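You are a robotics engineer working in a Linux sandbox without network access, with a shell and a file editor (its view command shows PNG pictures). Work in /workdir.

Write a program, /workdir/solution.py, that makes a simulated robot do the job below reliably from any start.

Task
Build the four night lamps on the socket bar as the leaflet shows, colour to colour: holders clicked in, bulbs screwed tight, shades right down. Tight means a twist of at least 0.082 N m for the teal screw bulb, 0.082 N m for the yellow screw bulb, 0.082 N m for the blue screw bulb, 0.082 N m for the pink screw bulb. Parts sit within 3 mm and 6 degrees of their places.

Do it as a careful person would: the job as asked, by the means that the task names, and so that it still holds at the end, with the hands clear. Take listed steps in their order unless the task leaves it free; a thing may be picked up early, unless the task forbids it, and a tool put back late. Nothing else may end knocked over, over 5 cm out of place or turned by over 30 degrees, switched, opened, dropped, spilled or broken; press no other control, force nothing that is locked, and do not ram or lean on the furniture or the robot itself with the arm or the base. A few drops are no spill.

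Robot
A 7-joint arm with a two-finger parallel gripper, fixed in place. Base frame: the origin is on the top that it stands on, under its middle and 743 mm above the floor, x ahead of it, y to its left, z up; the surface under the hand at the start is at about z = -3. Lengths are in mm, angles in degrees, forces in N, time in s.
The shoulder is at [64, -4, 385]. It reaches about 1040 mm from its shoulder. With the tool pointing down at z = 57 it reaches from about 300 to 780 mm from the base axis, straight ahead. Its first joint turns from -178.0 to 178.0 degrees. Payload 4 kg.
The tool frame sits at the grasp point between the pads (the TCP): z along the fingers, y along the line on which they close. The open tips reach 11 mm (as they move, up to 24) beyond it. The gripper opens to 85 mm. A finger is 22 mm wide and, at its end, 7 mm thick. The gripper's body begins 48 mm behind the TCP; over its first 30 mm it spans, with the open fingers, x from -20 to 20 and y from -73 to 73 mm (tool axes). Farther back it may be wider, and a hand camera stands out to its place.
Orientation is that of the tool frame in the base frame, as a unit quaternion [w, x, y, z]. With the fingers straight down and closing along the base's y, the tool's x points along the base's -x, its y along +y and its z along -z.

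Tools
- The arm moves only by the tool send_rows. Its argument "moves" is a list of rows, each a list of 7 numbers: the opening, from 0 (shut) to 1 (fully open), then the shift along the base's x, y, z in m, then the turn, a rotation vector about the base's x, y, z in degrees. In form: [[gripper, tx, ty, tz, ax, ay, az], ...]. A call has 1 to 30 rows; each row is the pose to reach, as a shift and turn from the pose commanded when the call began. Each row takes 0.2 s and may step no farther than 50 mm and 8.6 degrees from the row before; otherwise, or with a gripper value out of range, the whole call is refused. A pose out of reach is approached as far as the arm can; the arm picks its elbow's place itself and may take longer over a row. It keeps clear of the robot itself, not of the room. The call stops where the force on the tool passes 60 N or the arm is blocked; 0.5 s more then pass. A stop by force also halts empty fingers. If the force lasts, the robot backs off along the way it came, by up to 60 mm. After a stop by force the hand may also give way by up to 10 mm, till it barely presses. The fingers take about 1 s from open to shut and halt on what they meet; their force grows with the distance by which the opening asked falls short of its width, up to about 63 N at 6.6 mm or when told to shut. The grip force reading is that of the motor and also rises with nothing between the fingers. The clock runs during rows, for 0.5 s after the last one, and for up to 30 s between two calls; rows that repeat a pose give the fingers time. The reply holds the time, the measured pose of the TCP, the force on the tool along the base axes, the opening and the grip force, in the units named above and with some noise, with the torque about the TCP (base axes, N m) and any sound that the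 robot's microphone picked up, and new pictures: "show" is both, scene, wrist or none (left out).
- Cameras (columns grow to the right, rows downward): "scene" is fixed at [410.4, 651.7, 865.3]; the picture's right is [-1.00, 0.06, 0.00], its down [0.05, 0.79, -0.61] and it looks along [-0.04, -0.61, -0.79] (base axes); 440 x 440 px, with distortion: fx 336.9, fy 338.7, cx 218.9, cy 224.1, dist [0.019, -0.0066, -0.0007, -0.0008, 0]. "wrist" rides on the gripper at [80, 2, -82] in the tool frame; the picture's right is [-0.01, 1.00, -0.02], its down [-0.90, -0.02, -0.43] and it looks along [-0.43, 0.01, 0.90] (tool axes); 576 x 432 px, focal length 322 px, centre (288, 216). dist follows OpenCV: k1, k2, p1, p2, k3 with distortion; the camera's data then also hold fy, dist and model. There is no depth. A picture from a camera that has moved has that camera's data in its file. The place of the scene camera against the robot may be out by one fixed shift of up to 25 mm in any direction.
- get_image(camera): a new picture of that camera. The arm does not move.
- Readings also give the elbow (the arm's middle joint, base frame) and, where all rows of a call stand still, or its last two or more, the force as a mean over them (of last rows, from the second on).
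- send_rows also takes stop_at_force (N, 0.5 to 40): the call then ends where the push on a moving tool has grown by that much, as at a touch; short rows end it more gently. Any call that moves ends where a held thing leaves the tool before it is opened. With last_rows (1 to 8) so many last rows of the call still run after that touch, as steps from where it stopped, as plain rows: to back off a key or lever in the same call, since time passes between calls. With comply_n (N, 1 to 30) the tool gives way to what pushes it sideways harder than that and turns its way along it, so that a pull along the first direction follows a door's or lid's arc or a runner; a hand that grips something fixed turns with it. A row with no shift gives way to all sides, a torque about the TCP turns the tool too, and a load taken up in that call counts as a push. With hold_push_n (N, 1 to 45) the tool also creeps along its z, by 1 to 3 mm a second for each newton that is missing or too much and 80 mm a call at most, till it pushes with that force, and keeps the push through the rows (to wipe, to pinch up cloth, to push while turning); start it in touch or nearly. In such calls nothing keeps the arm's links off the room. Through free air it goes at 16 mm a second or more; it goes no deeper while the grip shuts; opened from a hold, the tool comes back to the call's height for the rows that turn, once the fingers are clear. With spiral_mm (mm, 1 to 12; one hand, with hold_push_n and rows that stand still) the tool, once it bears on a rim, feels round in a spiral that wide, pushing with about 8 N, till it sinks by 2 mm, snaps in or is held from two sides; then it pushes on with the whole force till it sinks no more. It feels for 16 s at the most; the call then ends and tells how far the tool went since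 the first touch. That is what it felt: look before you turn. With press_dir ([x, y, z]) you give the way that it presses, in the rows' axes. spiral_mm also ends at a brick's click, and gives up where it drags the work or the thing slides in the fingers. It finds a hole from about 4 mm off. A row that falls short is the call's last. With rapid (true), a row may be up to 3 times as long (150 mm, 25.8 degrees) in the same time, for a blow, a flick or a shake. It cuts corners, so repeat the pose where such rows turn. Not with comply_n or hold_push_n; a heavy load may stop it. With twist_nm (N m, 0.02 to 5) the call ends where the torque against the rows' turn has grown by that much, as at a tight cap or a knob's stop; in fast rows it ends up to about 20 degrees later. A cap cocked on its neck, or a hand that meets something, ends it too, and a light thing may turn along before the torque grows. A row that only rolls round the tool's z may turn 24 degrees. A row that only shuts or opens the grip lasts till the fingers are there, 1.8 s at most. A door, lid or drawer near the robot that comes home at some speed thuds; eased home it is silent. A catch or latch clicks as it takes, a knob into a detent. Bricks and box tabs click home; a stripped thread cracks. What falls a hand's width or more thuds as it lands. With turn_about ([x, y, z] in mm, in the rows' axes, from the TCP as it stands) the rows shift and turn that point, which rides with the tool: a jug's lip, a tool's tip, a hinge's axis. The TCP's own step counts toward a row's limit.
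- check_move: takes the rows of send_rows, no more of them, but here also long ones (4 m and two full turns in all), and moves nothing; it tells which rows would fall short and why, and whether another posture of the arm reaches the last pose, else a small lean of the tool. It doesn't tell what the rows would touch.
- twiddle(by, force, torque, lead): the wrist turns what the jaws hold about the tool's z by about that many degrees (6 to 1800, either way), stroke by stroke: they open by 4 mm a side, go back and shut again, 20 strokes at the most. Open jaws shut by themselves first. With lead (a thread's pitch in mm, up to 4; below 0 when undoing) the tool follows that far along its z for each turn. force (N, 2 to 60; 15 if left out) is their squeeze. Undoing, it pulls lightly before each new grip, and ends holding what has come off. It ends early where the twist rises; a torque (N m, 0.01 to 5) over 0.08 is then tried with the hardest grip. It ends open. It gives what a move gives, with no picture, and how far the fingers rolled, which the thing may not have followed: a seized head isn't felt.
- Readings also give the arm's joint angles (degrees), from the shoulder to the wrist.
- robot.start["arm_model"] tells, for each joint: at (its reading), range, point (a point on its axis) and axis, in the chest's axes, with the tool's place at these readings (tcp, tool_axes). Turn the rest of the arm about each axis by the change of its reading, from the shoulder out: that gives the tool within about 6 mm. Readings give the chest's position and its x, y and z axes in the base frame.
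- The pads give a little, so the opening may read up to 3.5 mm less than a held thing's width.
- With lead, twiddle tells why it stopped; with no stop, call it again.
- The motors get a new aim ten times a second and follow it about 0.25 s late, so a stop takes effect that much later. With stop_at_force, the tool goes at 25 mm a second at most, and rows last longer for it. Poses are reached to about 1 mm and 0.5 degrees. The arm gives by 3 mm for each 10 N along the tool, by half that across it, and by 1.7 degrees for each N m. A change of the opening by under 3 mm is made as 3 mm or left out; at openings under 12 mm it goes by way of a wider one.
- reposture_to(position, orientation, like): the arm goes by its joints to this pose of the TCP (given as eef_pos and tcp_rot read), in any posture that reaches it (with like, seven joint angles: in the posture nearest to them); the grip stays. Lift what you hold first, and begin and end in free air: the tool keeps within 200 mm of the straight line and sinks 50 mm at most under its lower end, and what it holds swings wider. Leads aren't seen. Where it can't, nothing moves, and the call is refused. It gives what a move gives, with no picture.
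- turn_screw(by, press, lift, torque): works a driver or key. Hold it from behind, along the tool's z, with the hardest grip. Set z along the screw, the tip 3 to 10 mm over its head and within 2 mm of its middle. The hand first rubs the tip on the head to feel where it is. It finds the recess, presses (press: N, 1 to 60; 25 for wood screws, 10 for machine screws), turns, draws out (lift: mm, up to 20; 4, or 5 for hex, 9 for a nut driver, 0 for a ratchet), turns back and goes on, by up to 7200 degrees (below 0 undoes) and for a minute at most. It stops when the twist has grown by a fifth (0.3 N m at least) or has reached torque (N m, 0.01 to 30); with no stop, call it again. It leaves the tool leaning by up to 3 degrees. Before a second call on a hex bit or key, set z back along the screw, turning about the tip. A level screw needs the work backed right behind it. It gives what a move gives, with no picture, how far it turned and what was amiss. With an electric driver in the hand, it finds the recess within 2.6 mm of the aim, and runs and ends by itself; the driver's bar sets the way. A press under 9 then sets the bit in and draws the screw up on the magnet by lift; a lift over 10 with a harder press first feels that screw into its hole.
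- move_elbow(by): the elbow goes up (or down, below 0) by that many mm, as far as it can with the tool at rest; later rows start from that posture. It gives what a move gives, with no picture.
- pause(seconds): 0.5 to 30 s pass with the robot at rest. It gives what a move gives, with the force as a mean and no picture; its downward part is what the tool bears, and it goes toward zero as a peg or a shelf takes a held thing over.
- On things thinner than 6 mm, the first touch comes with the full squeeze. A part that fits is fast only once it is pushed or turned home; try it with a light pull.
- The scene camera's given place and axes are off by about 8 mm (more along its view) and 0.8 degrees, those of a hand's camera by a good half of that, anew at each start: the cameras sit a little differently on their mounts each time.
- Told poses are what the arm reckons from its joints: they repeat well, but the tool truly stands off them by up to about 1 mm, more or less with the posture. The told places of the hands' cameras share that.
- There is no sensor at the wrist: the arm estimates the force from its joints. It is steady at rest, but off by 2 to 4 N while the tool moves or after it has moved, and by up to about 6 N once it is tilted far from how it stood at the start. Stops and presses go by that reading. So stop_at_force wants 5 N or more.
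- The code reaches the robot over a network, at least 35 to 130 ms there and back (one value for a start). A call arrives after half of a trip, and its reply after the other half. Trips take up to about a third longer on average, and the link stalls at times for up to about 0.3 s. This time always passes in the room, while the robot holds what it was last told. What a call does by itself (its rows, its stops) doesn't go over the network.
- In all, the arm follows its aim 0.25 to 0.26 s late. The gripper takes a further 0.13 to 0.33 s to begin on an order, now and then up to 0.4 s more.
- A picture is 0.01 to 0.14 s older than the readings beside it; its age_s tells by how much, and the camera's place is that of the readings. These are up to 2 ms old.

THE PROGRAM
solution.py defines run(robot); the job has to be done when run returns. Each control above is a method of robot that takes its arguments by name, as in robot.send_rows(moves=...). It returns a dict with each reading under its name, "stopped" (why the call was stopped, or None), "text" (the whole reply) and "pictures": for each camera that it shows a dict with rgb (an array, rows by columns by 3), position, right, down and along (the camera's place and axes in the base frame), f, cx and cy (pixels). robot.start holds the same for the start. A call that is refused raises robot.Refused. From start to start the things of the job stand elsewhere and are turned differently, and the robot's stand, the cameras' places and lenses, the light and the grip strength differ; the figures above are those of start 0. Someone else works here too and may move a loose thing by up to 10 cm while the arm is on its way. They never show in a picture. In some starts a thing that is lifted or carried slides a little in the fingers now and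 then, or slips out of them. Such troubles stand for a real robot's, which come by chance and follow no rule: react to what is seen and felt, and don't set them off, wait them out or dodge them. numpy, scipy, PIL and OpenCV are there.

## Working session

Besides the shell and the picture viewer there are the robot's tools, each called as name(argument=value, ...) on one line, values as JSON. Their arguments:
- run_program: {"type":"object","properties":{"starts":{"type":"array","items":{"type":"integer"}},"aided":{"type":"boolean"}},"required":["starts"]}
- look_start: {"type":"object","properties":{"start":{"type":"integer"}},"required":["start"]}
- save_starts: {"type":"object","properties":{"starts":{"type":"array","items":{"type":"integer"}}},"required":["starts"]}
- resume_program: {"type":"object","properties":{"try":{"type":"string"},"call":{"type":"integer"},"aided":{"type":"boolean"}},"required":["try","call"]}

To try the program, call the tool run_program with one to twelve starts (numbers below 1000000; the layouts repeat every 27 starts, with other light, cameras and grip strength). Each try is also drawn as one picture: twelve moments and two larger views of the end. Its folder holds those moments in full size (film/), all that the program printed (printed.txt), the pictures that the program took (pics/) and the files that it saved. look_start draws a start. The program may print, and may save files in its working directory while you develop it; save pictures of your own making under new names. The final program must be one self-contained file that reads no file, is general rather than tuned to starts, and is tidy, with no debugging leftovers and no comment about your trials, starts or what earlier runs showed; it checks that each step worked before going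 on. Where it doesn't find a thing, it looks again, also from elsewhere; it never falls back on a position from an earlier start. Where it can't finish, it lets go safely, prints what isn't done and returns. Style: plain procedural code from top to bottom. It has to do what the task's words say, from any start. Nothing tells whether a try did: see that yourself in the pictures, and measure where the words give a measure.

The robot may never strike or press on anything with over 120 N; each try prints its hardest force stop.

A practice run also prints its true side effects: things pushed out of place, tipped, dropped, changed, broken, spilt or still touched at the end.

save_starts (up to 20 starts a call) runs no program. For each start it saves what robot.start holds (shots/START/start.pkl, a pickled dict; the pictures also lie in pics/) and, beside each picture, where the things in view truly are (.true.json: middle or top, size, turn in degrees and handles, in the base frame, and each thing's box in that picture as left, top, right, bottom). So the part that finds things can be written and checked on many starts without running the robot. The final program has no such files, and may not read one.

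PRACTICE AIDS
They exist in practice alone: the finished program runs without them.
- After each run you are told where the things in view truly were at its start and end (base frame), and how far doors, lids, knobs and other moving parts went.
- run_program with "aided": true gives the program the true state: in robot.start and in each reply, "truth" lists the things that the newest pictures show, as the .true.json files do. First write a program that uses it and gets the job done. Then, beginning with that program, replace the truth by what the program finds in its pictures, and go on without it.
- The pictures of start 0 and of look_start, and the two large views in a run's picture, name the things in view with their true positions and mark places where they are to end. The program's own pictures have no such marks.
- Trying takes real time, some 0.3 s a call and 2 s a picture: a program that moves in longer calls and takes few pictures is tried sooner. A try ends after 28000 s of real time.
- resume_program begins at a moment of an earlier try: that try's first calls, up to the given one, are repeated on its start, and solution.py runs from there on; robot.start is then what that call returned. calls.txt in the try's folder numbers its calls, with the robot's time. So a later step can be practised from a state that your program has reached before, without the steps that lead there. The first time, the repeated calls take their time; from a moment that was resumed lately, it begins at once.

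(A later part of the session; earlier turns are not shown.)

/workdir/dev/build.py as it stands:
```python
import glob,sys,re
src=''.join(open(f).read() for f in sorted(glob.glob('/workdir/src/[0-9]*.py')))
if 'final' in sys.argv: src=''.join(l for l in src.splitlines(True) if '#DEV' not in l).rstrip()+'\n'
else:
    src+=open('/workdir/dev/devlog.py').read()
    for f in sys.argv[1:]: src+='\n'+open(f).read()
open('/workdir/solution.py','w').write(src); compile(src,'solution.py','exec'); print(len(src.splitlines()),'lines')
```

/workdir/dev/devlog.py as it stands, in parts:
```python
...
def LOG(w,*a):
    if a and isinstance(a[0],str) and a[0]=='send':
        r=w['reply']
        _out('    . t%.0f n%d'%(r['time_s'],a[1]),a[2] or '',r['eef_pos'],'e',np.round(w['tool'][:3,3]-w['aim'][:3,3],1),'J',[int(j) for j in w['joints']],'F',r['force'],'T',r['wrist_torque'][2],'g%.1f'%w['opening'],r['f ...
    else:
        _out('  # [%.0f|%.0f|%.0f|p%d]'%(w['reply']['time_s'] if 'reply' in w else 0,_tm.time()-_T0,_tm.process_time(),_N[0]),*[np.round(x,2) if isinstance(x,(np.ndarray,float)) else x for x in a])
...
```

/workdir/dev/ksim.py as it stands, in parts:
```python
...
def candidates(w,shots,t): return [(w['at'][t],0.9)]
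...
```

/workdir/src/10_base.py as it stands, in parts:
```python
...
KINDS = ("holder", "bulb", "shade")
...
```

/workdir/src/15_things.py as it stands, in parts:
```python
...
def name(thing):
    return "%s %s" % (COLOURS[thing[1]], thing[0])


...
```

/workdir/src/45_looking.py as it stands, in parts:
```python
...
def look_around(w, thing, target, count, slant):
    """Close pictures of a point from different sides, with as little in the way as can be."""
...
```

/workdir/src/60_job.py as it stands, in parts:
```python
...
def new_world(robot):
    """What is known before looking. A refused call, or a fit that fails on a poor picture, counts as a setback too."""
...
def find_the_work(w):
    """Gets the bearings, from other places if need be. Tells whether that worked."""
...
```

View /workdir/runs/023_start1011/film.png

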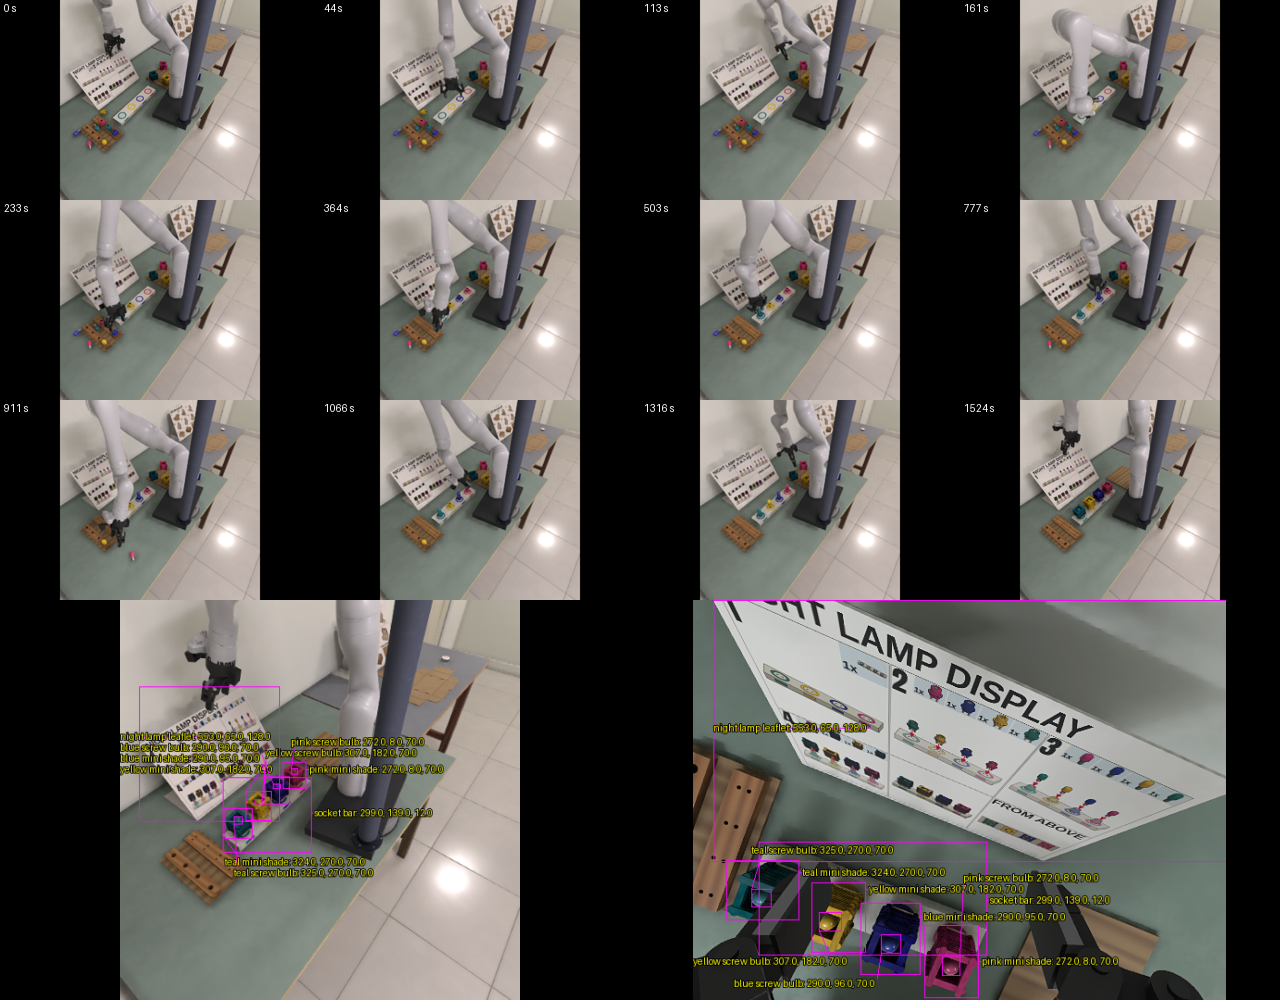

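run_program(starts=[1012,1013,1014,1015,1016,1017,1018,1019,1020,1021,1022,1023], aided=false)

```text
start 1012: the program ran to its end; ended at 1694 s after 1008 calls; force stops 0; side effects: none; picture: runs/024_start1012/film.png
truly, at the start (base frame, mm): socket bar middle [287.0, 90.0, 16.0], turned -102.0 degrees; teal mini shade middle [273.0, -395.0, 32.0], turned -23.0 degrees; yellow mini shade middle [221.0, -172.0, 42.0], turned -103.0 degrees; blue mini shade middle [124.0, -335.0, 37.0], turned 75.0 degrees; pink mini shade middle [345.0, -230.0, 42.0], turned 126.0 degrees; teal plug-in holder middle [329.0, 368.0, 37.0], turned -99.0 degrees; teal screw bulb middle [446.0, 516.0, 13.0], turned -133.0 degrees; yellow plug-in holder middle [453.0, 349.0, 37.0], turned 81.0 degrees; yellow screw bulb middle [280.0, 462.0, 38.0], turned 126.0 degrees; blue plug-in holder middle [267.0, 378.0, 37.0], turned -99.0 degrees; blue screw bulb middle [519.0, 507.0, 13.0], turned 71.0 degrees; pink plug-in holder middle [391.0, 358.0, 37.0], turned -99.0 degrees; pink screw bulb middle [323.0, 537.0, 13.0], turned -150.0 degrees; night lamp leaflet middle [556.0, 62.0, 140.0], turned -99.0 degrees; shade board middle [266.0, -232.0, 5.0], turned -99.0 degrees
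truly, at the end (base frame, mm): socket bar middle [288.0, 90.0, 16.0], turned -102.0 degrees; teal mini shade middle [319.0, 233.0, 80.0], turned -12.0 degrees; yellow mini shade middle [299.0, 138.0, 80.0], turned -103.0 degrees; blue mini shade middle [278.0, 43.0, 80.0], turned 77.0 degrees; pink mini shade middle [257.0, -52.0, 80.0], turned 168.0 degrees; teal screw bulb middle [320.0, 234.0, 80.0], turned -171.0 degrees; yellow screw bulb middle [299.0, 138.0, 80.0], turned 126.0 degrees; blue screw bulb middle [278.0, 43.0, 80.0], turned 58.0 degrees; pink screw bulb middle [257.0, -52.0, 80.0], turned -17.0 degrees; night lamp leaflet middle [556.0, 62.0, 140.0], turned -99.0 degrees
truly, parts that move: brown mailer left inner wall turns from 90 (shut) to 0 (open) degrees: 0 at the start, 0 to 0 on the way, 0 at the end
looking round: no free way for the arm
All four lamps are built.

start 1013: the program ran to its end; ended at 730 s after 320 calls; force stops 0; side effects: none; picture: runs/024_start1013/film.png
truly, at the start (base frame, mm): socket bar middle [231.0, 184.0, 6.0], turned -90.0 degrees; teal mini shade middle [298.0, -335.0, 22.0], turned -33.0 degrees; yellow mini shade middle [182.0, -104.0, 30.0], turned -100.0 degrees; blue mini shade middle [180.0, -317.0, 22.0], turned -105.0 degrees; pink mini shade middle [307.0, -126.0, 30.0], turned 31.0 degrees; teal plug-in holder middle [212.0, 454.0, 26.0], turned -92.0 degrees; teal screw bulb middle [307.0, 564.0, 12.0], turned -67.0 degrees; yellow plug-in holder middle [406.0, 406.0, 11.0], turned -31.0 degrees; blue plug-in holder middle [154.0, 456.0, 26.0], turned -92.0 degrees; blue screw bulb middle [385.0, 567.0, 4.0], turned 123.0 degrees; pink plug-in holder middle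 [271.0, 452.0, 26.0], turned -92.0 degrees; pink screw bulb middle [227.0, 607.0, 4.0], turned 24.0 degrees; night lamp leaflet middle [453.0, 164.0, 115.0], turned -91.0 degrees; bulb board middle [243.0, 492.0, 4.0], turned -92.0 degrees
truly, at the end (base frame, mm): socket bar middle [231.0, 185.0, 6.0], turned -90.0 degrees; teal mini shade middle [373.0, -364.0, 22.0], turned -33.0 degrees; yellow mini shade middle [182.0, -104.0, 30.0], turned -100.0 degrees; blue mini shade middle [180.0, -317.0, 22.0], turned -105.0 degrees; pink mini shade middle [307.0, -126.0, 30.0], turned 31.0 degrees; teal plug-in holder middle [212.0, 454.0, 26.0], turned -92.0 degrees; teal screw bulb middle [307.0, 564.0, 12.0], turned -67.0 degrees; yellow plug-in holder middle [230.0, 231.0, 31.0], turned -90.0 degrees; yellow screw bulb middle [157.0, 536.0, 26.0], turned -111.0 degrees; blue plug-in holder middle [154.0, 456.0, 26.0], turned -92.0 degrees; blue screw bulb middle [385.0, 567.0, 4.0], turned 123.0 degrees; pink plug-in holder middle [271.0, 452.0, 26.0], turned -92.0 degrees; pink screw bulb middle [227.0, 607.0, 4.0], turned 24.0 degrees; night lamp leaflet middle [453.0, 164.0, 115.0], turned -91.0 degrees; bulb board middle [243.0, 492.0, 4.0], turned -92.0 degrees
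ot get there (out of reach)
blue holder: the arm did not get there (out of reach)
blue holder: the arm did not get there (out of reach)
blue holder: the arm did not get there (out of reach)
blue holder: the arm did not get there (out of reach)
blue holder: the arm did not get there (out of reach)
blue holder: the arm did not get there (out of reach)
blue holder: the arm did not get there (out of reach)
blue holder: the arm did not get there (out of reach)
pink holder: the arm did not get there (out of reach)
pink holder: the arm did not get there (out of reach)
pink holder: the arm did not get there (out of reach)
pink holder: the arm did not get there (out of reach)
pink holder: the arm did not get there (out of reach)
pink holder: the arm did not get there (out of reach)
pink holder: the arm did not get there (out of reach)
pink holder: the arm did not get there (out of reach)
yellow bulb: the arm did not get there (out of reach)
yellow bulb: the arm did not get there (out of reach)
yellow bulb: the arm did not get there (out of reach)
yellow bulb: the arm did not get there (out of reach)
yellow bulb: the arm did not get there (out of reach)
yellow bulb: the arm did not get there (out of reach)
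yellow bulb: the arm did not get there (out of reach)
yellow bulb: the arm did not get there (out of reach)
yellow bulb: the arm did not get there (out of reach)
yellow bulb: the arm did not get there (out of reach)
yellow bulb: the arm did not get there (out of reach)
yellow bulb: the arm did not get there (out of reach)
yellow bulb: the arm did not get there (out of reach)
yellow bulb: the arm did not get there (out of reach)
yellow bulb: the arm did not get there (out of reach)
yellow bulb: the arm did not get there (out of reach)
yellow bulb: the arm did not get there (out of reach)
yellow bulb: the arm did not get there (out of reach)
yellow bulb: the arm did not get there (out of reach)
yellow bulb: the arm did not get there (out of reach)
yellow bulb: the arm did not get there (out of reach)
yellow bulb: the arm did not get there (out of reach)
yellow bulb: the arm did not get there (out of reach)
yellow bulb: the arm did not get there (out of reach)
standing back: the arm did not get there (out of reach)
standing back: the arm did not get there (out of reach)
standing back: the arm did not get there (out of reach)
Not done: teal holder, blue holder, pink holder, teal bulb, yellow bulb, blue bulb, pink bulb, teal shade, yellow shade, blue shade, pink shade

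start 1014: the program ran to its end; ended at 1463 s after 772 calls; force stops 0; side effects: none; picture: runs/024_start1014/film.png
truly, at the start (base frame, mm): socket bar middle [376.0, -89.0, 9.0], turned -147.0 degrees; teal mini shade middle [-11.0, -313.0, 33.0], turned -152.0 degrees; yellow mini shade middle [93.0, -246.0, 33.0], turned -147.0 degrees; blue mini shade middle [87.0, -438.0, 33.0], turned -6.0 degrees; pink mini shade middle [245.0, -288.0, 24.0], turned -78.0 degrees; teal plug-in holder middle [577.0, 70.0, 29.0], turned -147.0 degrees; teal screw bulb middle [769.0, 84.0, 6.0], turned 160.0 degrees; yellow plug-in holder middle [675.0, -105.0, 13.0], turned -86.0 degrees; yellow screw bulb middle [613.0, 167.0, 29.0], turned 158.0 degrees; blue plug-in holder middle [543.0, 121.0, 29.0], turned -147.0 degrees; blue screw bulb middle [799.0, 8.0, 6.0], turned 4.0 degrees; pink plug-in holder middle [610.0, 19.0, 29.0], turned -147.0 degrees; pink screw bulb middle [671.0, 147.0, 15.0], turned 175.0 degrees; night lamp leaflet middle [503.0, -314.0, 129.0], turned -147.0 degrees; shade board middle [85.0, -325.0, -3.0], turned -143.0 degrees
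truly, at the end (base frame, mm): socket bar middle [377.0, -90.0, 9.0], turned -147.0 degrees; teal mini shade middle [496.0, -13.0, 71.0], turned -147.0 degrees; yellow mini shade middle [417.0, -64.0, 71.0], turned -147.0 degrees; blue mini shade middle [338.0, -115.0, 71.0], turned 33.0 degrees; pink mini shade middle [259.0, -167.0, 71.0], turned -57.0 degrees; teal screw bulb middle [497.0, -12.0, 71.0], turned 162.0 degrees; yellow screw bulb middle [418.0, -64.0, 71.0], turned -167.0 degrees; blue screw bulb middle [338.0, -115.0, 71.0], turned 32.0 degrees; pink screw bulb middle [258.0, -167.0, 71.0], turned 21.0 degrees; night lamp leaflet middle [503.0, -314.0, 129.0], turned -147.0 degrees
All four lamps are built.

start 1015: the program ran to its end; ended at 1327 s after 730 calls; force stops 0; side effects: none; picture: runs/024_start1015/film.png
truly, at the start (base frame, mm): socket bar middle [372.0, 31.0, 10.0], turned -131.0 degrees; teal mini shade middle [227.0, -470.0, 26.0], turned -73.0 degrees; yellow mini shade middle [188.0, -192.0, 35.0], turned -139.0 degrees; blue mini shade middle [112.0, -248.0, 35.0], turned 149.0 degrees; pink mini shade middle [252.0, -312.0, 35.0], turned -154.0 degrees; teal plug-in holder middle [534.0, 248.0, 31.0], turned -129.0 degrees; teal screw bulb middle [680.0, 333.0, 6.0], turned 3.0 degrees; yellow plug-in holder middle [631.0, 169.0, 31.0], turned 51.0 degrees; yellow screw bulb middle [538.0, 354.0, 31.0], turned 68.0 degrees; blue plug-in holder middle [485.0, 288.0, 31.0], turned -129.0 degrees; blue screw bulb middle [711.0, 300.0, 7.0], turned -130.0 degrees; pink plug-in holder middle [582.0, 209.0, 31.0], turned -129.0 degrees; pink screw bulb middle [632.0, 410.0, 7.0], turned 94.0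 degrees; bulb board middle [585.0, 262.0, 7.0], turned -129.0 degrees
truly, at the end (base frame, mm): socket bar middle [373.0, 31.0, 10.0], turned -132.0 degrees; teal mini shade middle [470.0, 141.0, 74.0], turned -43.0 degrees; yellow mini shade middle [405.0, 68.0, 74.0], turned -132.0 degrees; blue mini shade middle [341.0, -5.0, 74.0], turned 138.0 degrees; pink mini shade middle [276.0, -77.0, 74.0], turned -131.0 degrees; teal screw bulb middle [470.0, 141.0, 74.0], turned 60.0 degrees; yellow screw bulb middle [405.0, 68.0, 74.0], turned 83.0 degrees; blue screw bulb middle [341.0, -4.0, 74.0], turned 76.0 degrees; pink screw bulb middle [276.0, -77.0, 74.0], turned 76.0 degrees; night lamp leaflet middle [562.0, -123.0, 124.0], turned -131.0 degrees
All four lamps are built.

start 1016: the program ran to its end; ended at 1420 s after 767 calls; force stops 0; side effects: none; picture: runs/024_start1016/film.png
truly, at the start (base frame, mm): socket bar middle [327.0, 81.0, 8.0], turned -125.0 degrees; teal mini shade middle [201.0, -373.0, 33.0], turned -90.0 degrees; yellow mini shade middle [141.0, -186.0, 33.0], turned -121.0 degrees; blue mini shade middle [87.0, -292.0, 33.0], turned -47.0 degrees; pink mini shade middle [305.0, -144.0, 24.0], turned -32.0 degrees; teal plug-in holder middle [443.0, 299.0, 28.0], turned -122.0 degrees; teal screw bulb middle [614.0, 391.0, 5.0], turned -80.0 degrees; yellow plug-in holder middle [607.0, 191.0, 10.0], turned 176.0 degrees; yellow screw bulb middle [434.0, 401.0, 29.0], turned 140.0 degrees; blue plug-in holder middle [391.0, 331.0, 28.0], turned -122.0 degrees; blue screw bulb middle [658.0, 361.0, 5.0], turned 140.0 degrees; pink plug-in holder middle [495.0, 268.0, 28.0], turned -122.0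 degrees; pink screw bulb middle [525.0, 437.0, 5.0], turned 123.0 degrees; night lamp leaflet middle [533.0, -72.0, 131.0], turned -122.0 degrees; bulb board middle [490.0, 319.0, 5.0], turned -122.0 degrees
truly, at the end (base frame, mm): socket bar middle [327.0, 82.0, 8.0], turned -125.0 degrees; teal mini shade middle [408.0, 197.0, 70.0], turned -35.0 degrees; yellow mini shade middle [353.0, 121.0, 70.0], turned -126.0 degrees; blue mini shade middle [300.0, 43.0, 70.0], turned -35.0 degrees; pink mini shade middle [245.0, -34.0, 70.0], turned -125.0 degrees; teal screw bulb middle [408.0, 197.0, 70.0], turned -50.0 degrees; yellow screw bulb middle [354.0, 120.0, 70.0], turned -97.0 degrees; blue screw bulb middle [300.0, 43.0, 70.0], turned -146.0 degrees; pink screw bulb middle [245.0, -34.0, 70.0], turned -151.0 degrees; night lamp leaflet middle [533.0, -72.0, 131.0], turned -122.0 degrees; bulb board middle [490.0, 319.0, 5.0], turned -122.0 degrees
teal shade: it has moved
All four lamps are built.

start 1017: the program ran to its end; ended at 1686 s after 992 calls; force stops 0; side effects: none; picture: runs/024_start1017/film.png
truly, at the start (base frame, mm): socket bar middle [328.0, 209.0, 11.0], turned -101.0 degrees; teal mini shade middle [488.0, -208.0, 26.0], turned -170.0 degrees; yellow mini shade middle [241.0, -98.0, 35.0], turned -109.0 degrees; blue mini shade middle [235.0, -266.0, 32.0], turned 71.0 degrees; pink mini shade middle [350.0, -224.0, 35.0], turned -178.0 degrees; teal plug-in holder middle [382.0, 463.0, 30.0], turned -104.0 degrees; teal screw bulb middle [473.0, 584.0, 7.0], turned 46.0 degrees; yellow plug-in holder middle [547.0, 391.0, 15.0], turned 50.0 degrees; yellow screw bulb middle [344.0, 555.0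, 31.0], turned 110.0 degrees; blue plug-in holder middle [325.0, 477.0, 30.0], turned -104.0 degrees; blue screw bulb middle [557.0, 586.0, 7.0], turned -109.0 degrees; pink plug-in holder middle [440.0, 449.0, 30.0], turned -104.0 degrees; pink screw bulb middle [413.0, 615.0, 7.0], turned -168.0 degrees; night lamp leaflet middle [579.0, 136.0, 132.0], turned -104.0 degrees
truly, at the end (base frame, mm): socket bar middle [332.0, 207.0, 11.0], turned -101.0 degrees; teal mini shade middle [357.0, 343.0, 71.0], turned 171.0 degrees; yellow mini shade middle [340.0, 252.0, 71.0], turned -101.0 degrees; blue mini shade middle [324.0, 162.0, 71.0], turned 79.0 degrees; pink mini shade middle [307.0, 71.0, 71.0], turned 169.0 degrees; teal screw bulb middle [357.0, 343.0, 71.0], turned -66.0 degrees; yellow screw bulb middle [341.0, 252.0, 71.0], turned -17.0 degrees; blue screw bulb middle [324.0, 163.0, 71.0], turned -122.0 degrees; pink screw bulb middle [307.0, 72.0, 71.0], turned -164.0 degrees; night lamp leaflet middle [579.0, 136.0, 132.0], turned -104.0 degrees; bulb board middle [421.0, 495.0, 8.0], turned -104.0 degrees
truly, parts that move: brown mailer left inner wall turns from 90 (shut) to 0 (open) degrees: 0 at the start, 0 to 0 on the way, 0 at the end
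All four lamps are built.

start 1018: the program ran to its end; ended at 1540 s after 896 calls; force stops 0; side effects: none; picture: runs/024_start1018/film.png
truly, at the start (base frame, mm): socket bar middle [366.0, -20.0, 12.0], turned -133.0 degrees; teal mini shade middle [136.0, -407.0, 38.0], turned 60.0 degrees; yellow mini shade middle [157.0, -242.0, 38.0], turned -135.0 degrees; blue mini shade middle [81.0, -327.0, 38.0], turned 146.0 degrees; pink mini shade middle [290.0, -344.0, 38.0], turned -66.0 degrees; teal plug-in holder middle [544.0, 176.0, 34.0], turned -133.0 degrees; teal screw bulb middle [681.0, 272.0, 8.0], turned 70.0 degrees; yellow plug-in holder middle [612.0, 32.0, 16.0], turned -87.0 degrees; yellow screw bulb middle [557.0, 288.0, 34.0], turned -82.0 degrees; blue plug-in holder middle [440.0, 289.0, 16.0], turned -104.0 degrees; blue screw bulb middle [740.0, 244.0, 9.0], turned 48.0 degrees; pink plug-in holder middle [593.0, 130.0, 34.0], turned -133.0 degrees; pink screw bulb middle [606.0, 242.0, 34.0], turned 32.0 degrees; night lamp leaflet middle [564.0, -205.0, 132.0], turned -133.0 degrees
truly, at the end (base frame, mm): socket bar middle [367.0, -20.0, 12.0], turned -133.0 degrees; teal mini shade middle [473.0, 93.0, 80.0], turned 47.0 degrees; yellow mini shade middle [402.0, 17.0, 80.0], turned -133.0 degrees; blue mini shade middle [332.0, -58.0, 80.0], turned 137.0 degrees; pink mini shade middle [261.0, -133.0, 80.0], turned -43.0 degrees; teal screw bulb middle [473.0, 94.0, 80.0], turned 129.0 degrees; yellow screw bulb middle [402.0, 17.0, 80.0], turned 16.0 degrees; blue screw bulb middle [332.0, -58.0, 80.0], turned -60.0 degrees; pink screw bulb middle [261.0, -134.0, 80.0], turned 130.0 degrees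; night lamp leaflet middle [564.0, -205.0, 132.0], turned -133.0 degrees; shade board middle [165.0, -320.0, -1.0], turned -131.0 degrees
truly, parts that move: brown mailer left inner wall turns from 90 (shut) to 0 (open) degrees: 0 at the start, 0 to 0 on the way, 0 at the end
All four lamps are built.

start 1019: the program ran to its end; ended at 1510 s after 871 calls; force stops 0; side effects: none; picture: runs/024_start1019/film.png
truly, at the start (base frame, mm): socket bar middle [294.0, 50.0, 14.0], turned -83.0 degrees; teal mini shade middle [508.0, -305.0, 29.0], turned -26.0 degrees; yellow mini shade middle [243.0, -253.0, 39.0], turned -93.0 degrees; blue mini shade middle [123.0, -360.0, 29.0], turned -23.0 degrees; pink mini shade middle [386.0, -226.0, 39.0], turned 103.0 degrees; teal plug-in holder middle [263.0, 302.0, 33.0], turned -89.0 degrees; teal screw bulb middle [323.0, 384.0, 34.0], turned 175.0 degrees; yellow plug-in holder middle [482.0, 366.0, 18.0], turned -83.0 degrees; blue plug-in holder middle [204.0, 301.0, 33.0], turned -89.0 degrees; blue screw bulb middle [354.0, 485.0, 11.0], turned 142.0 degrees; pink plug-in holder middle [323.0, 303.0, 33.0], turned -89.0 degrees; pink screw bulb middle [256.0, 457.0, 10.0], turned -131.0 degrees; night lamp leaflet middle [544.0, 28.0, 132.0], turned -87.0 degrees
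truly, at the end (base frame, mm): socket bar middle [298.0, 51.0, 14.0], turned -83.0 degrees; teal mini shade middle [281.0, 189.0, 75.0], turned 7.0 degrees; yellow mini shade middle [292.0, 96.0, 75.0], turned -83.0 degrees; blue mini shade middle [302.0, 5.0, 75.0], turned 7.0 degrees; pink mini shade middle [315.0, -87.0, 75.0], turned 97.0 degrees; teal screw bulb middle [281.0, 189.0, 75.0], turned 172.0 degrees; yellow screw bulb middle [292.0, 96.0, 75.0], turned -118.0 degrees; blue screw bulb middle [303.0, 5.0, 75.0], turned 74.0 degrees; pink screw bulb middle [314.0, -87.0, 75.0], turned 54.0 degrees; night lamp leaflet middle [544.0, 28.0, 132.0], turned -87.0 degrees; shade board middle [299.0, -302.0, 3.0], turned -89.0 degrees
All four lamps are built.

start 1020: the program ran to its end; ended at 1474 s after 847 calls; force stops 0; side effects: none; picture: runs/024_start1020/film.png
truly, at the start (base frame, mm): socket bar middle [308.0, -147.0, 6.0], turned -150.0 degrees; teal mini shade middle [-18.0, -568.0, 22.0], turned -50.0 degrees; yellow mini shade middle [35.0, -263.0, 32.0], turned -152.0 degrees; blue mini shade middle [53.0, -398.0, 32.0], turned -149.0 degrees; pink mini shade middle [-52.0, -324.0, 32.0], turned -85.0 degrees; teal plug-in holder middle [529.0, 4.0, 27.0], turned -147.0 degrees; teal screw bulb middle [634.0, -2.0, 28.0], turned -37.0 degrees; yellow plug-in holder middle [521.0, -179.0, 11.0], turned 27.0 degrees; yellow screw bulb middle [565.0, 103.0, 28.0], turned -25.0 degrees; blue plug-in holder middle [446.0, 134.0, 11.0], turned 43.0 degrees; blue screw bulb middle [646.0, -84.0, 12.0], turned 36.0 degrees; pink plug-in holder middle [563.0, -49.0, 27.0], turned -147.0 degrees; pink screw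 bulb middle [600.0, 50.0, 28.0], turned -53.0 degrees; night lamp leaflet middle [414.0, -386.0, 123.0], turned -152.0 degrees; bulb board middle [582.0, 1.0, 4.0], turned -147.0 degrees
truly, at the end (base frame, mm): socket bar middle [308.0, -148.0, 6.0], turned -150.0 degrees; teal mini shade middle [435.0, -74.0, 70.0], turned -60.0 degrees; yellow mini shade middle [351.0, -124.0, 70.0], turned -150.0 degrees; blue mini shade middle [267.0, -173.0, 70.0], turned -150.0 degrees; pink mini shade middle [183.0, -221.0, 70.0], turned -60.0 degrees; teal screw bulb middle [435.0, -74.0, 70.0], turned -37.0 degrees; blue screw bulb middle [267.0, -172.0, 70.0], turned 27.0 degrees; pink screw bulb middle [183.0, -221.0, 70.0], turned -53.0 degrees; night lamp leaflet middle [414.0, -386.0, 123.0], turned -152.0 degrees; shade board middle [23.0, -338.0, -5.0], turned -148.0 degrees
All four lamps are built.

start 1021: the program ran to its end; ended at 1821 s after 1132 calls; force stops 0; side effects: none; picture: runs/024_start1021/film.png
truly, at the start (base frame, mm): socket bar middle [246.0, 164.0, 9.0], turned -87.0 degrees; teal mini shade middle [504.0, -291.0, 27.0], turned 109.0 degrees; blue mini shade middle [144.0, -248.0, 27.0], turned -29.0 degrees; pink mini shade middle [364.0, -142.0, 35.0], turned 92.0 degrees; teal plug-in holder middle [217.0, 435.0, 31.0], turned -84.0 degrees; teal screw bulb middle [242.0, 669.0, 6.0], turned -81.0 degrees; yellow plug-in holder middle [435.0, 459.0, 14.0], turned 177.0 degrees; yellow screw bulb middle [141.0, 518.0, 32.0], turned -170.0 degrees; blue plug-in holder middle [150.0, 428.0, 31.0], turned -84.0 degrees; blue screw bulb middle [448.0, 553.0, 6.0], turned 17.0 degrees; pink plug-in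 holder middle [284.0, 442.0, 31.0], turned -84.0 degrees; pink screw bulb middle [202.0, 609.0, 6.0], turned 100.0 degrees; bulb board middle [245.0, 484.0, 7.0], turned -84.0 degrees; night lamp leaflet middle [523.0, 180.0, 118.0], turned -91.0 degrees
truly, at the end (base frame, mm): socket bar middle [247.0, 165.0, 9.0], turned -87.0 degrees; teal mini shade middle [239.0, 320.0, 77.0], turned 93.0 degrees; yellow mini shade middle [244.0, 216.0, 77.0], turned -87.0 degrees; blue mini shade middle [250.0, 113.0, 77.0], turned -87.0 degrees; pink mini shade middle [255.0, 9.0, 77.0], turned 93.0 degrees; teal screw bulb middle [240.0, 321.0, 78.0], turned -26.0 degrees; yellow screw bulb middle [245.0, 216.0, 78.0], turned 89.0 degrees; blue screw bulb middle [250.0, 113.0, 78.0], turned -80.0 degrees; pink screw bulb middle [255.0, 9.0, 78.0], turned -62.0 degrees; night lamp leaflet middle [523.0, 180.0, 118.0], turned -91.0 degrees
truly, parts that move: brown mailer left inner wall turns from 90 (shut) to 0 (open) degrees: 0 at the start, 0 to 0 on the way, 0 at the end; brown mailer left wall top turns from 90 (shut) to 0 (open) degrees: 0 at the start, 0 to 0 on the way, 0 at the end; brown mailer left back ear turns from 90 (shut) to 0 (open) degrees: 0 at the start, 0 to 0 on the way, 0 at the end
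blue shade: the arm did not get there (stopped in row 4: the held thing left the tool)
blue shade: the arm did not get there (stopped in row 14: the held thing left the tool)
All four lamps are built.

start 1022: the program ran to its end; ended at 2182 s after 1369 calls; force stops 0; side effects: none; picture: runs/024_start1022/film.png
truly, at the start (base frame, mm): socket bar middle [331.0, 62.0, 8.0], turned -140.0 degrees; teal mini shade middle [172.0, -345.0, 33.0], turned -81.0 degrees; yellow mini shade middle [160.0, -171.0, 33.0], turned -131.0 degrees; blue mini shade middle [102.0, -260.0, 33.0], turned 45.0 degrees; pink mini shade middle [275.0, -277.0, 33.0], turned -112.0 degrees; teal plug-in holder middle [485.0, 291.0, 28.0], turned -126.0 degrees; teal screw bulb middle [614.0, 376.0, 5.0], turned 141.0 degrees; yellow plug-in holder middle [668.0, 163.0, 12.0], turned -10.0 degrees; yellow screw bulb middle [484.0, 396.0, 29.0], turned -107.0 degrees; blue plug-in holder middle [435.0, 327.0, 28.0], turned -126.0 degrees; blue screw bulb middle [718.0, 284.0, 5.0], turned 105.0 degrees; pink plug-in holder middle [536.0, 254.0, 28.0], turned -126.0 degrees; pink screw bulb middle [604.0, 453.0, 4.0], turned -116.0 degrees; bulb board middle [535.0, 307.0, 5.0], turned -126.0 degrees
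truly, at the end (base frame, mm): socket bar middle [329.0, 65.0, 8.0], turned -140.0 degrees; teal mini shade middle [440.0, 158.0, 71.0], turned -50.0 degrees; yellow mini shade middle [367.0, 97.0, 71.0], turned -140.0 degrees; blue mini shade middle [293.0, 34.0, 71.0], turned 39.0 degrees; pink mini shade middle [218.0, -28.0, 71.0], turned -50.0 degrees; teal screw bulb middle [441.0, 158.0, 71.0], turned 95.0 degrees; blue screw bulb middle [293.0, 35.0, 71.0], turned 118.0 degrees; pink screw bulb middle [218.0, -28.0, 71.0], turned -177.0 degrees; night lamp leaflet middle [555.0, -90.0, 127.0], turned -127.0 degrees
All four lamps are built.

start 1023: the program ran to its end; ended at 1338 s after 718 calls; force stops 0; side effects: none; picture: runs/024_start1023/film.png
truly, at the start (base frame, mm): socket bar middle [263.0, 246.0, 8.0], turned -97.0 degrees; teal mini shade middle [316.0, -167.0, 34.0], turned -108.0 degrees; yellow mini shade middle [186.0, -28.0, 34.0], turned -103.0 degrees; blue mini shade middle [276.0, -294.0, 25.0], turned -11.0 degrees; pink mini shade middle [300.0, -32.0, 34.0], turned 86.0 degrees; teal plug-in holder middle [300.0, 506.0, 29.0], turned -99.0 degrees; teal screw bulb middle [377.0, 581.0, 30.0], turned -163.0 degrees; yellow plug-in holder middle [495.0, 456.0, 13.0], turned -114.0 degrees; yellow screw bulb middle [251.0, 601.0, 30.0], turned 174.0 degrees; blue plug-in holder middle [238.0, 516.0, 29.0], turned -99.0 degrees; blue screw bulb middle [497.0, 545.0, 5.0], turned -85.0 degrees; pink plug-in holder middle [363.0, 496.0, 29.0], turned -99.0 degrees; pink screw bulb middle [338.0, 659.0, 5.0], turned 47.0 degrees; bulb board middle [339.0, 543.0, 6.0], turned -99.0 degrees
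truly, at the end (base frame, mm): socket bar middle [265.0, 247.0, 8.0], turned -97.0 degrees; teal mini shade middle [283.0, 394.0, 73.0], turned -97.0 degrees; yellow mini shade middle [271.0, 296.0, 73.0], turned -97.0 degrees; blue mini shade middle [258.0, 198.0, 73.0], turned -7.0 degrees; pink mini shade middle [248.0, 101.0, 73.0], turned 84.0 degrees; teal screw bulb middle [282.0, 394.0, 73.0], turned -46.0 degrees; yellow plug-in holder middle [271.0, 296.0, 34.0], turned 83.0 degrees; yellow screw bulb middle [271.0, 296.0, 73.0], turned -68.0 degrees; blue screw bulb middle [259.0, 199.0, 73.0], turned 155.0 degrees; pink screw bulb middle [247.0, 101.0, 73.0], turned 163.0 degrees; night lamp leaflet middle [531.0, 182.0, 130.0], turned -98.0 degrees; bulb board middle [339.0, 543.0, 6.0], turned -99.0 degrees
truly, parts that move: brown mailer left inner wall turns from 90 (shut) to 0 (open) degrees: 0 at the start, 0 to 0 on the way, 0 at the end; brown mailer left wall top turns from 90 (shut) to 0 (open) degrees: 0 at the start, 0 to 0 on the way, 0 at the end
yellow shade: it has moved
All four lamps are built.
```

```bash
cd /workdir && uniq -c runs/024_start1013/printed.txt; awk '{printf "%s:%s:%s ", $1,$2,substr($4,1,4)}' runs/024_start1013/calls.txt | cut -c1-2600; echo; ls runs/024_start1013/film
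```

```text
      1 teal holder: it is nowhere to be seen
      8 blue holder: the arm did not get there (out of reach)
      8 pink holder: the arm did not get there (out of reach)
      8 teal holder: the arm did not get there (out of reach)
      8 blue holder: the arm did not get there (out of reach)
      8 pink holder: the arm did not get there (out of reach)
      8 teal holder: the arm did not get there (out of reach)
      8 blue holder: the arm did not get there (out of reach)
      8 pink holder: the arm did not get there (out of reach)
     24 yellow bulb: the arm did not get there (out of reach)
      3 standing back: the arm did not get there (out of reach)
      1 Not done: teal holder, blue holder, pink holder, teal bulb, yellow bulb, blue bulb, pink bulb, teal shade, yellow shade, blue shade, pink shade
1:5.2:send 2:5.3:get_ 3:7.4:send 4:7.5:get_ 5:9.9:send 6:10.0:get_ 7:12.8:send 8:12.9:get_ 9:14.8:send 10:14.9:get_ 11:16.8:send 12:16.9:get_ 13:18.7:send 14:18.8:get_ 15:20.6:send 16:20.7:get_ 17:22.6:send 18:22.7:get_ 19:24.5:send 20:24.6:get_ 21:26.5:send 22:26.6:get_ 23:37.5:send 24:37.6:get_ 25:42.0:send 26:42.0:get_ 27:45.1:send 28:45.2:get_ 29:50.0:send 30:50.1:get_ 31:52.2:send 32:52.3:get_ 33:56.8:send 34:59.0:move 35:63.1:send 36:63.2:get_ 37:69.0:send 38:69.1:get_ 39:71.5:send 40:72.8:send 41:73.0:get_ 42:75.9:send 43:77.5:send 44:77.6:get_ 45:89.8:send 46:89.8:get_ 47:92.7:send 48:94.8:send 49:95.6:send 50:97.6:send 51:104.6:send 52:109.2:send 53:112.3:send 54:113.3:send 55:114.9:send 56:116.4:send 57:117.8:send 58:117.9:get_ 59:120.8:send 60:120.8:get_ 61:123.2:send 62:124.1:send 63:127.0:move 64:128.0:send 65:128.1:get_ 66:131.7:send 67:134.5:send 68:136.4:move 69:137.4:send 70:137.6:get_ 71:140.0:send 72:141.7:send 73:141.8:get_ 74:144.6:send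 75:146.7:send 76:147.5:send 77:149.7:send 78:151.8:send 79:153.4:move 80:156.6:send 81:157.4:send 82:160.2:move 83:165.4:send 84:165.5:get_ 85:167.1:send 86:169.5:send 87:171.7:send 88:172.7:send 89:173.8:send 90:175.0:send 91:176.6:send 92:178.5:send 93:180.1:send 94:180.2:get_ 95:183.2:send 96:183.2:get_ 97:184.8:send 98:184.9:get_ 99:187.8:send 100:187.8:get_ 101:190.4:send 102:194.3:send 103:194.4:get_ 104:197.0:send 105:197.1:get_ 106:198.8:send 107:198.9:get_ 108:201.1:send 109:201.2:get_ 110:205.4:send 111:205.6:get_ 112:210.8:send 113:212.0:send 114:212.1:get_ 115:215.2:send 116:215.3:get_ 117:218.2:send 118:218.3:get_ 119:222.2:send 120:222.3:get_ 121:223.8:send 122:225.1:send 123:225.2:get_ 124:228.1:send 125:228.2:get_ 126:232.2:send 127:232.3:get_ 128:233.6:send 129:235.4:send 130:235.5:get_ 131:238.2:send 132:238.3:get_ 133:242.1:send 134:242.1:get_ 135:244.8:send 136:244.9:get_ 137:246.8:send 138:246.9:get_ 139:249.8:send 140:249.9:get_ 141:253.4:send 142:254.2:send 143:254.3:get_ 144:256.2:send 145:257.6:send 146:257.8:get_ 147:260.7:send 148:260.8:get_ 149:264.0:send 150:264.1:get_ 151:265.4:send 152:267.2:send 153:267.3:get_ 154:270.0:send 155:270.1:get_ 156:273.8:send 157:273.9:get_ 158:276.1:send 159:276.2:get_ 160:278.4:send 161:278.4:get_ 162:281.4:send 163:281.5:get_ 164:285.2:send 165:285.3:get_ 166:287.1:send 167:288.8:send 168:288.9:get_ 169:291.4:send 170:291.5:get_ 171:293.5:send 172:293.6:get_ 173:297.1:send 174:297.2:get_ 175:301.2:send 176:301.3:get_ 177:304.5:send 178:304.7:get_ 179:308.3:send 180:308.4:get_ 181:311.1:send 182:311.2:get_ 183:315.9:send 184:316.0:get_ 185

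00_0s.png
01_25s.png
02_69s.png
03_105s.png
04_136s.png
05_175s.png
06_235s.png
07_293s.png
08_372s.png
09_466s.png
10_608s.png
11_730s.png
```

View /workdir/runs/024_start1013/film.png

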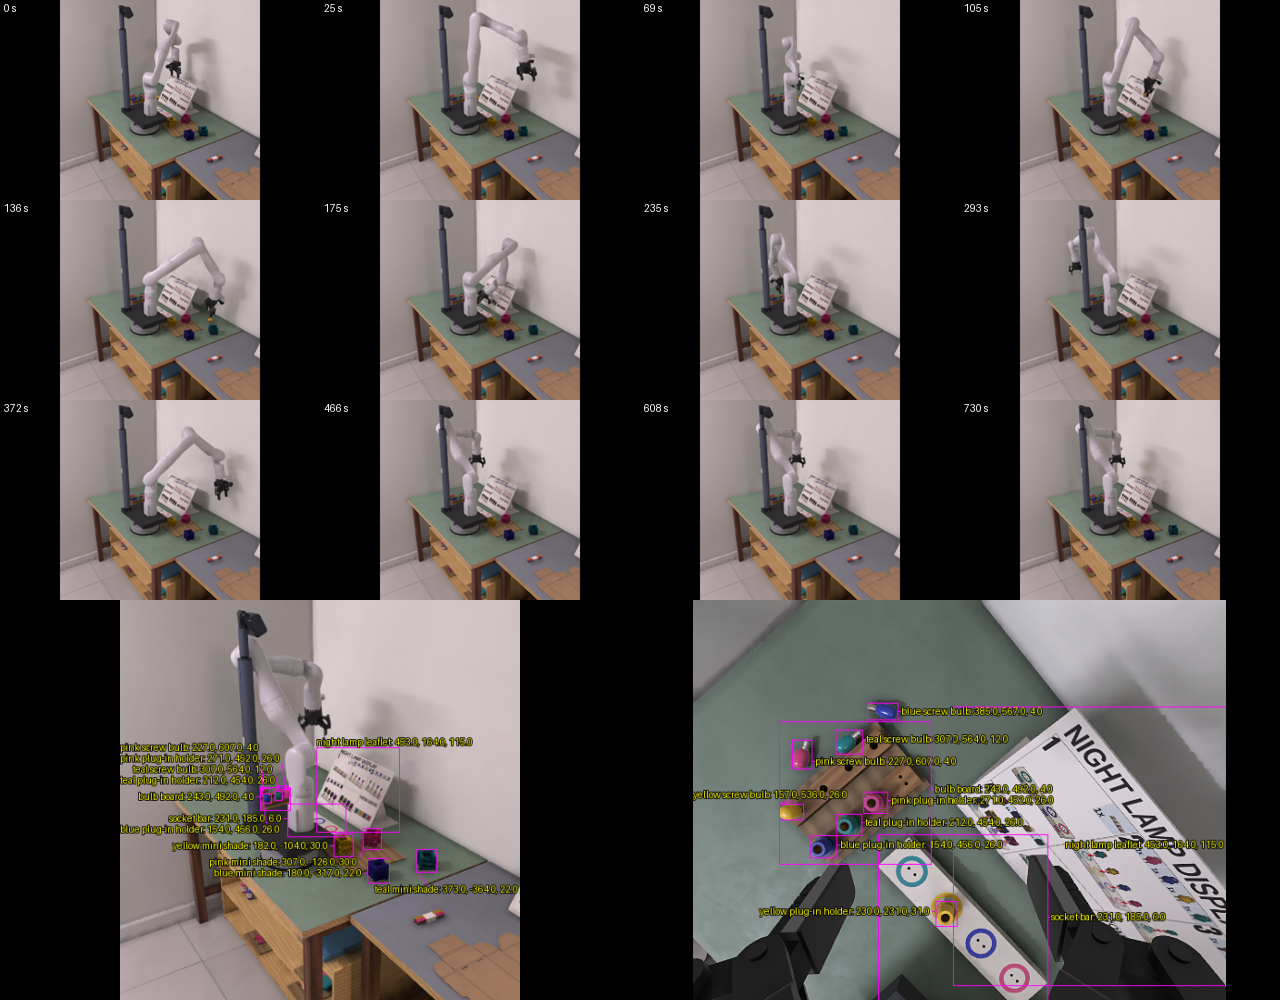

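```bash
cd /workdir && ls runs/024_start1013/pics | head -5; ls runs/024_start1013/pics | wc -l; cat runs/024_start1013/pics/$(ls runs/024_start1013/pics | grep json | sed -n 5p); echo; awk '$1>228 && $1<250 {printf "%s:%s:%s ", $1,$2,substr($4,1,4)}' runs/024_start1013/calls.txt; awk '$1>205 && $1<229 {printf "%s:%s:%s ", $1,$2,substr($4,1,4)}' runs/024_start1013/calls.txt; cat > /tmp/x.py <<'EOF'
def run(robot):
    w = new_world(robot)
    find_the_work(w)
    for c in range(4):
      for k in KINDS:
        t=(k,c)
        if t in w['at'] and (c==0 or k=='holder'):
            LOG(w,'=====',name(t))
            shots=look_around(w,t,w['at'][t][:3,3],3,28); candidates(w,shots,t)
        elif t not in w['at']: print('missing',t)
EOF
python3 dev/build.py /tmp/x.py
```

```text
000_scene.json
000_scene.png
000_wrist.json
000_wrist.png
003_wrist.json
176
{"position": [358.7, 394.7, 509.8], "right": [0.8847, -0.4626, 0.0576], "down": [-0.4661, -0.878, 0.1088], "along": [0.0002, -0.1231, -0.9924], "f": 261.5, "cx": 288.0, "cy": 216.0, "age_s": 0.097}
229:406.4:send 230:410.1:send 231:413.5:send 232:417.0:send 233:420.5:send 234:423.9:send 235:427.4:send 236:430.9:send 237:434.4:send 238:437.9:send 239:441.4:send 240:445.0:send 241:448.5:send 242:452.0:send 243:455.5:send 244:459.0:send 245:462.5:send 246:466.0:send 247:469.4:send 248:472.9:send 249:476.4:send 206:354.7:send 207:354.8:get_ 208:358.4:send 209:358.5:get_ 210:363.4:send 211:363.5:get_ 212:366.9:send 213:367.0:get_ 214:369.1:send 215:369.2:get_ 216:372.3:send 217:372.4:get_ 218:377.1:send 219:377.2:get_ 220:383.2:send 221:385.2:move 222:390.4:send 223:390.5:get_ 224:393.4:send 225:393.5:get_ 226:399.1:send 227:399.2:get_ 228:401.5:move 1914 lines
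```

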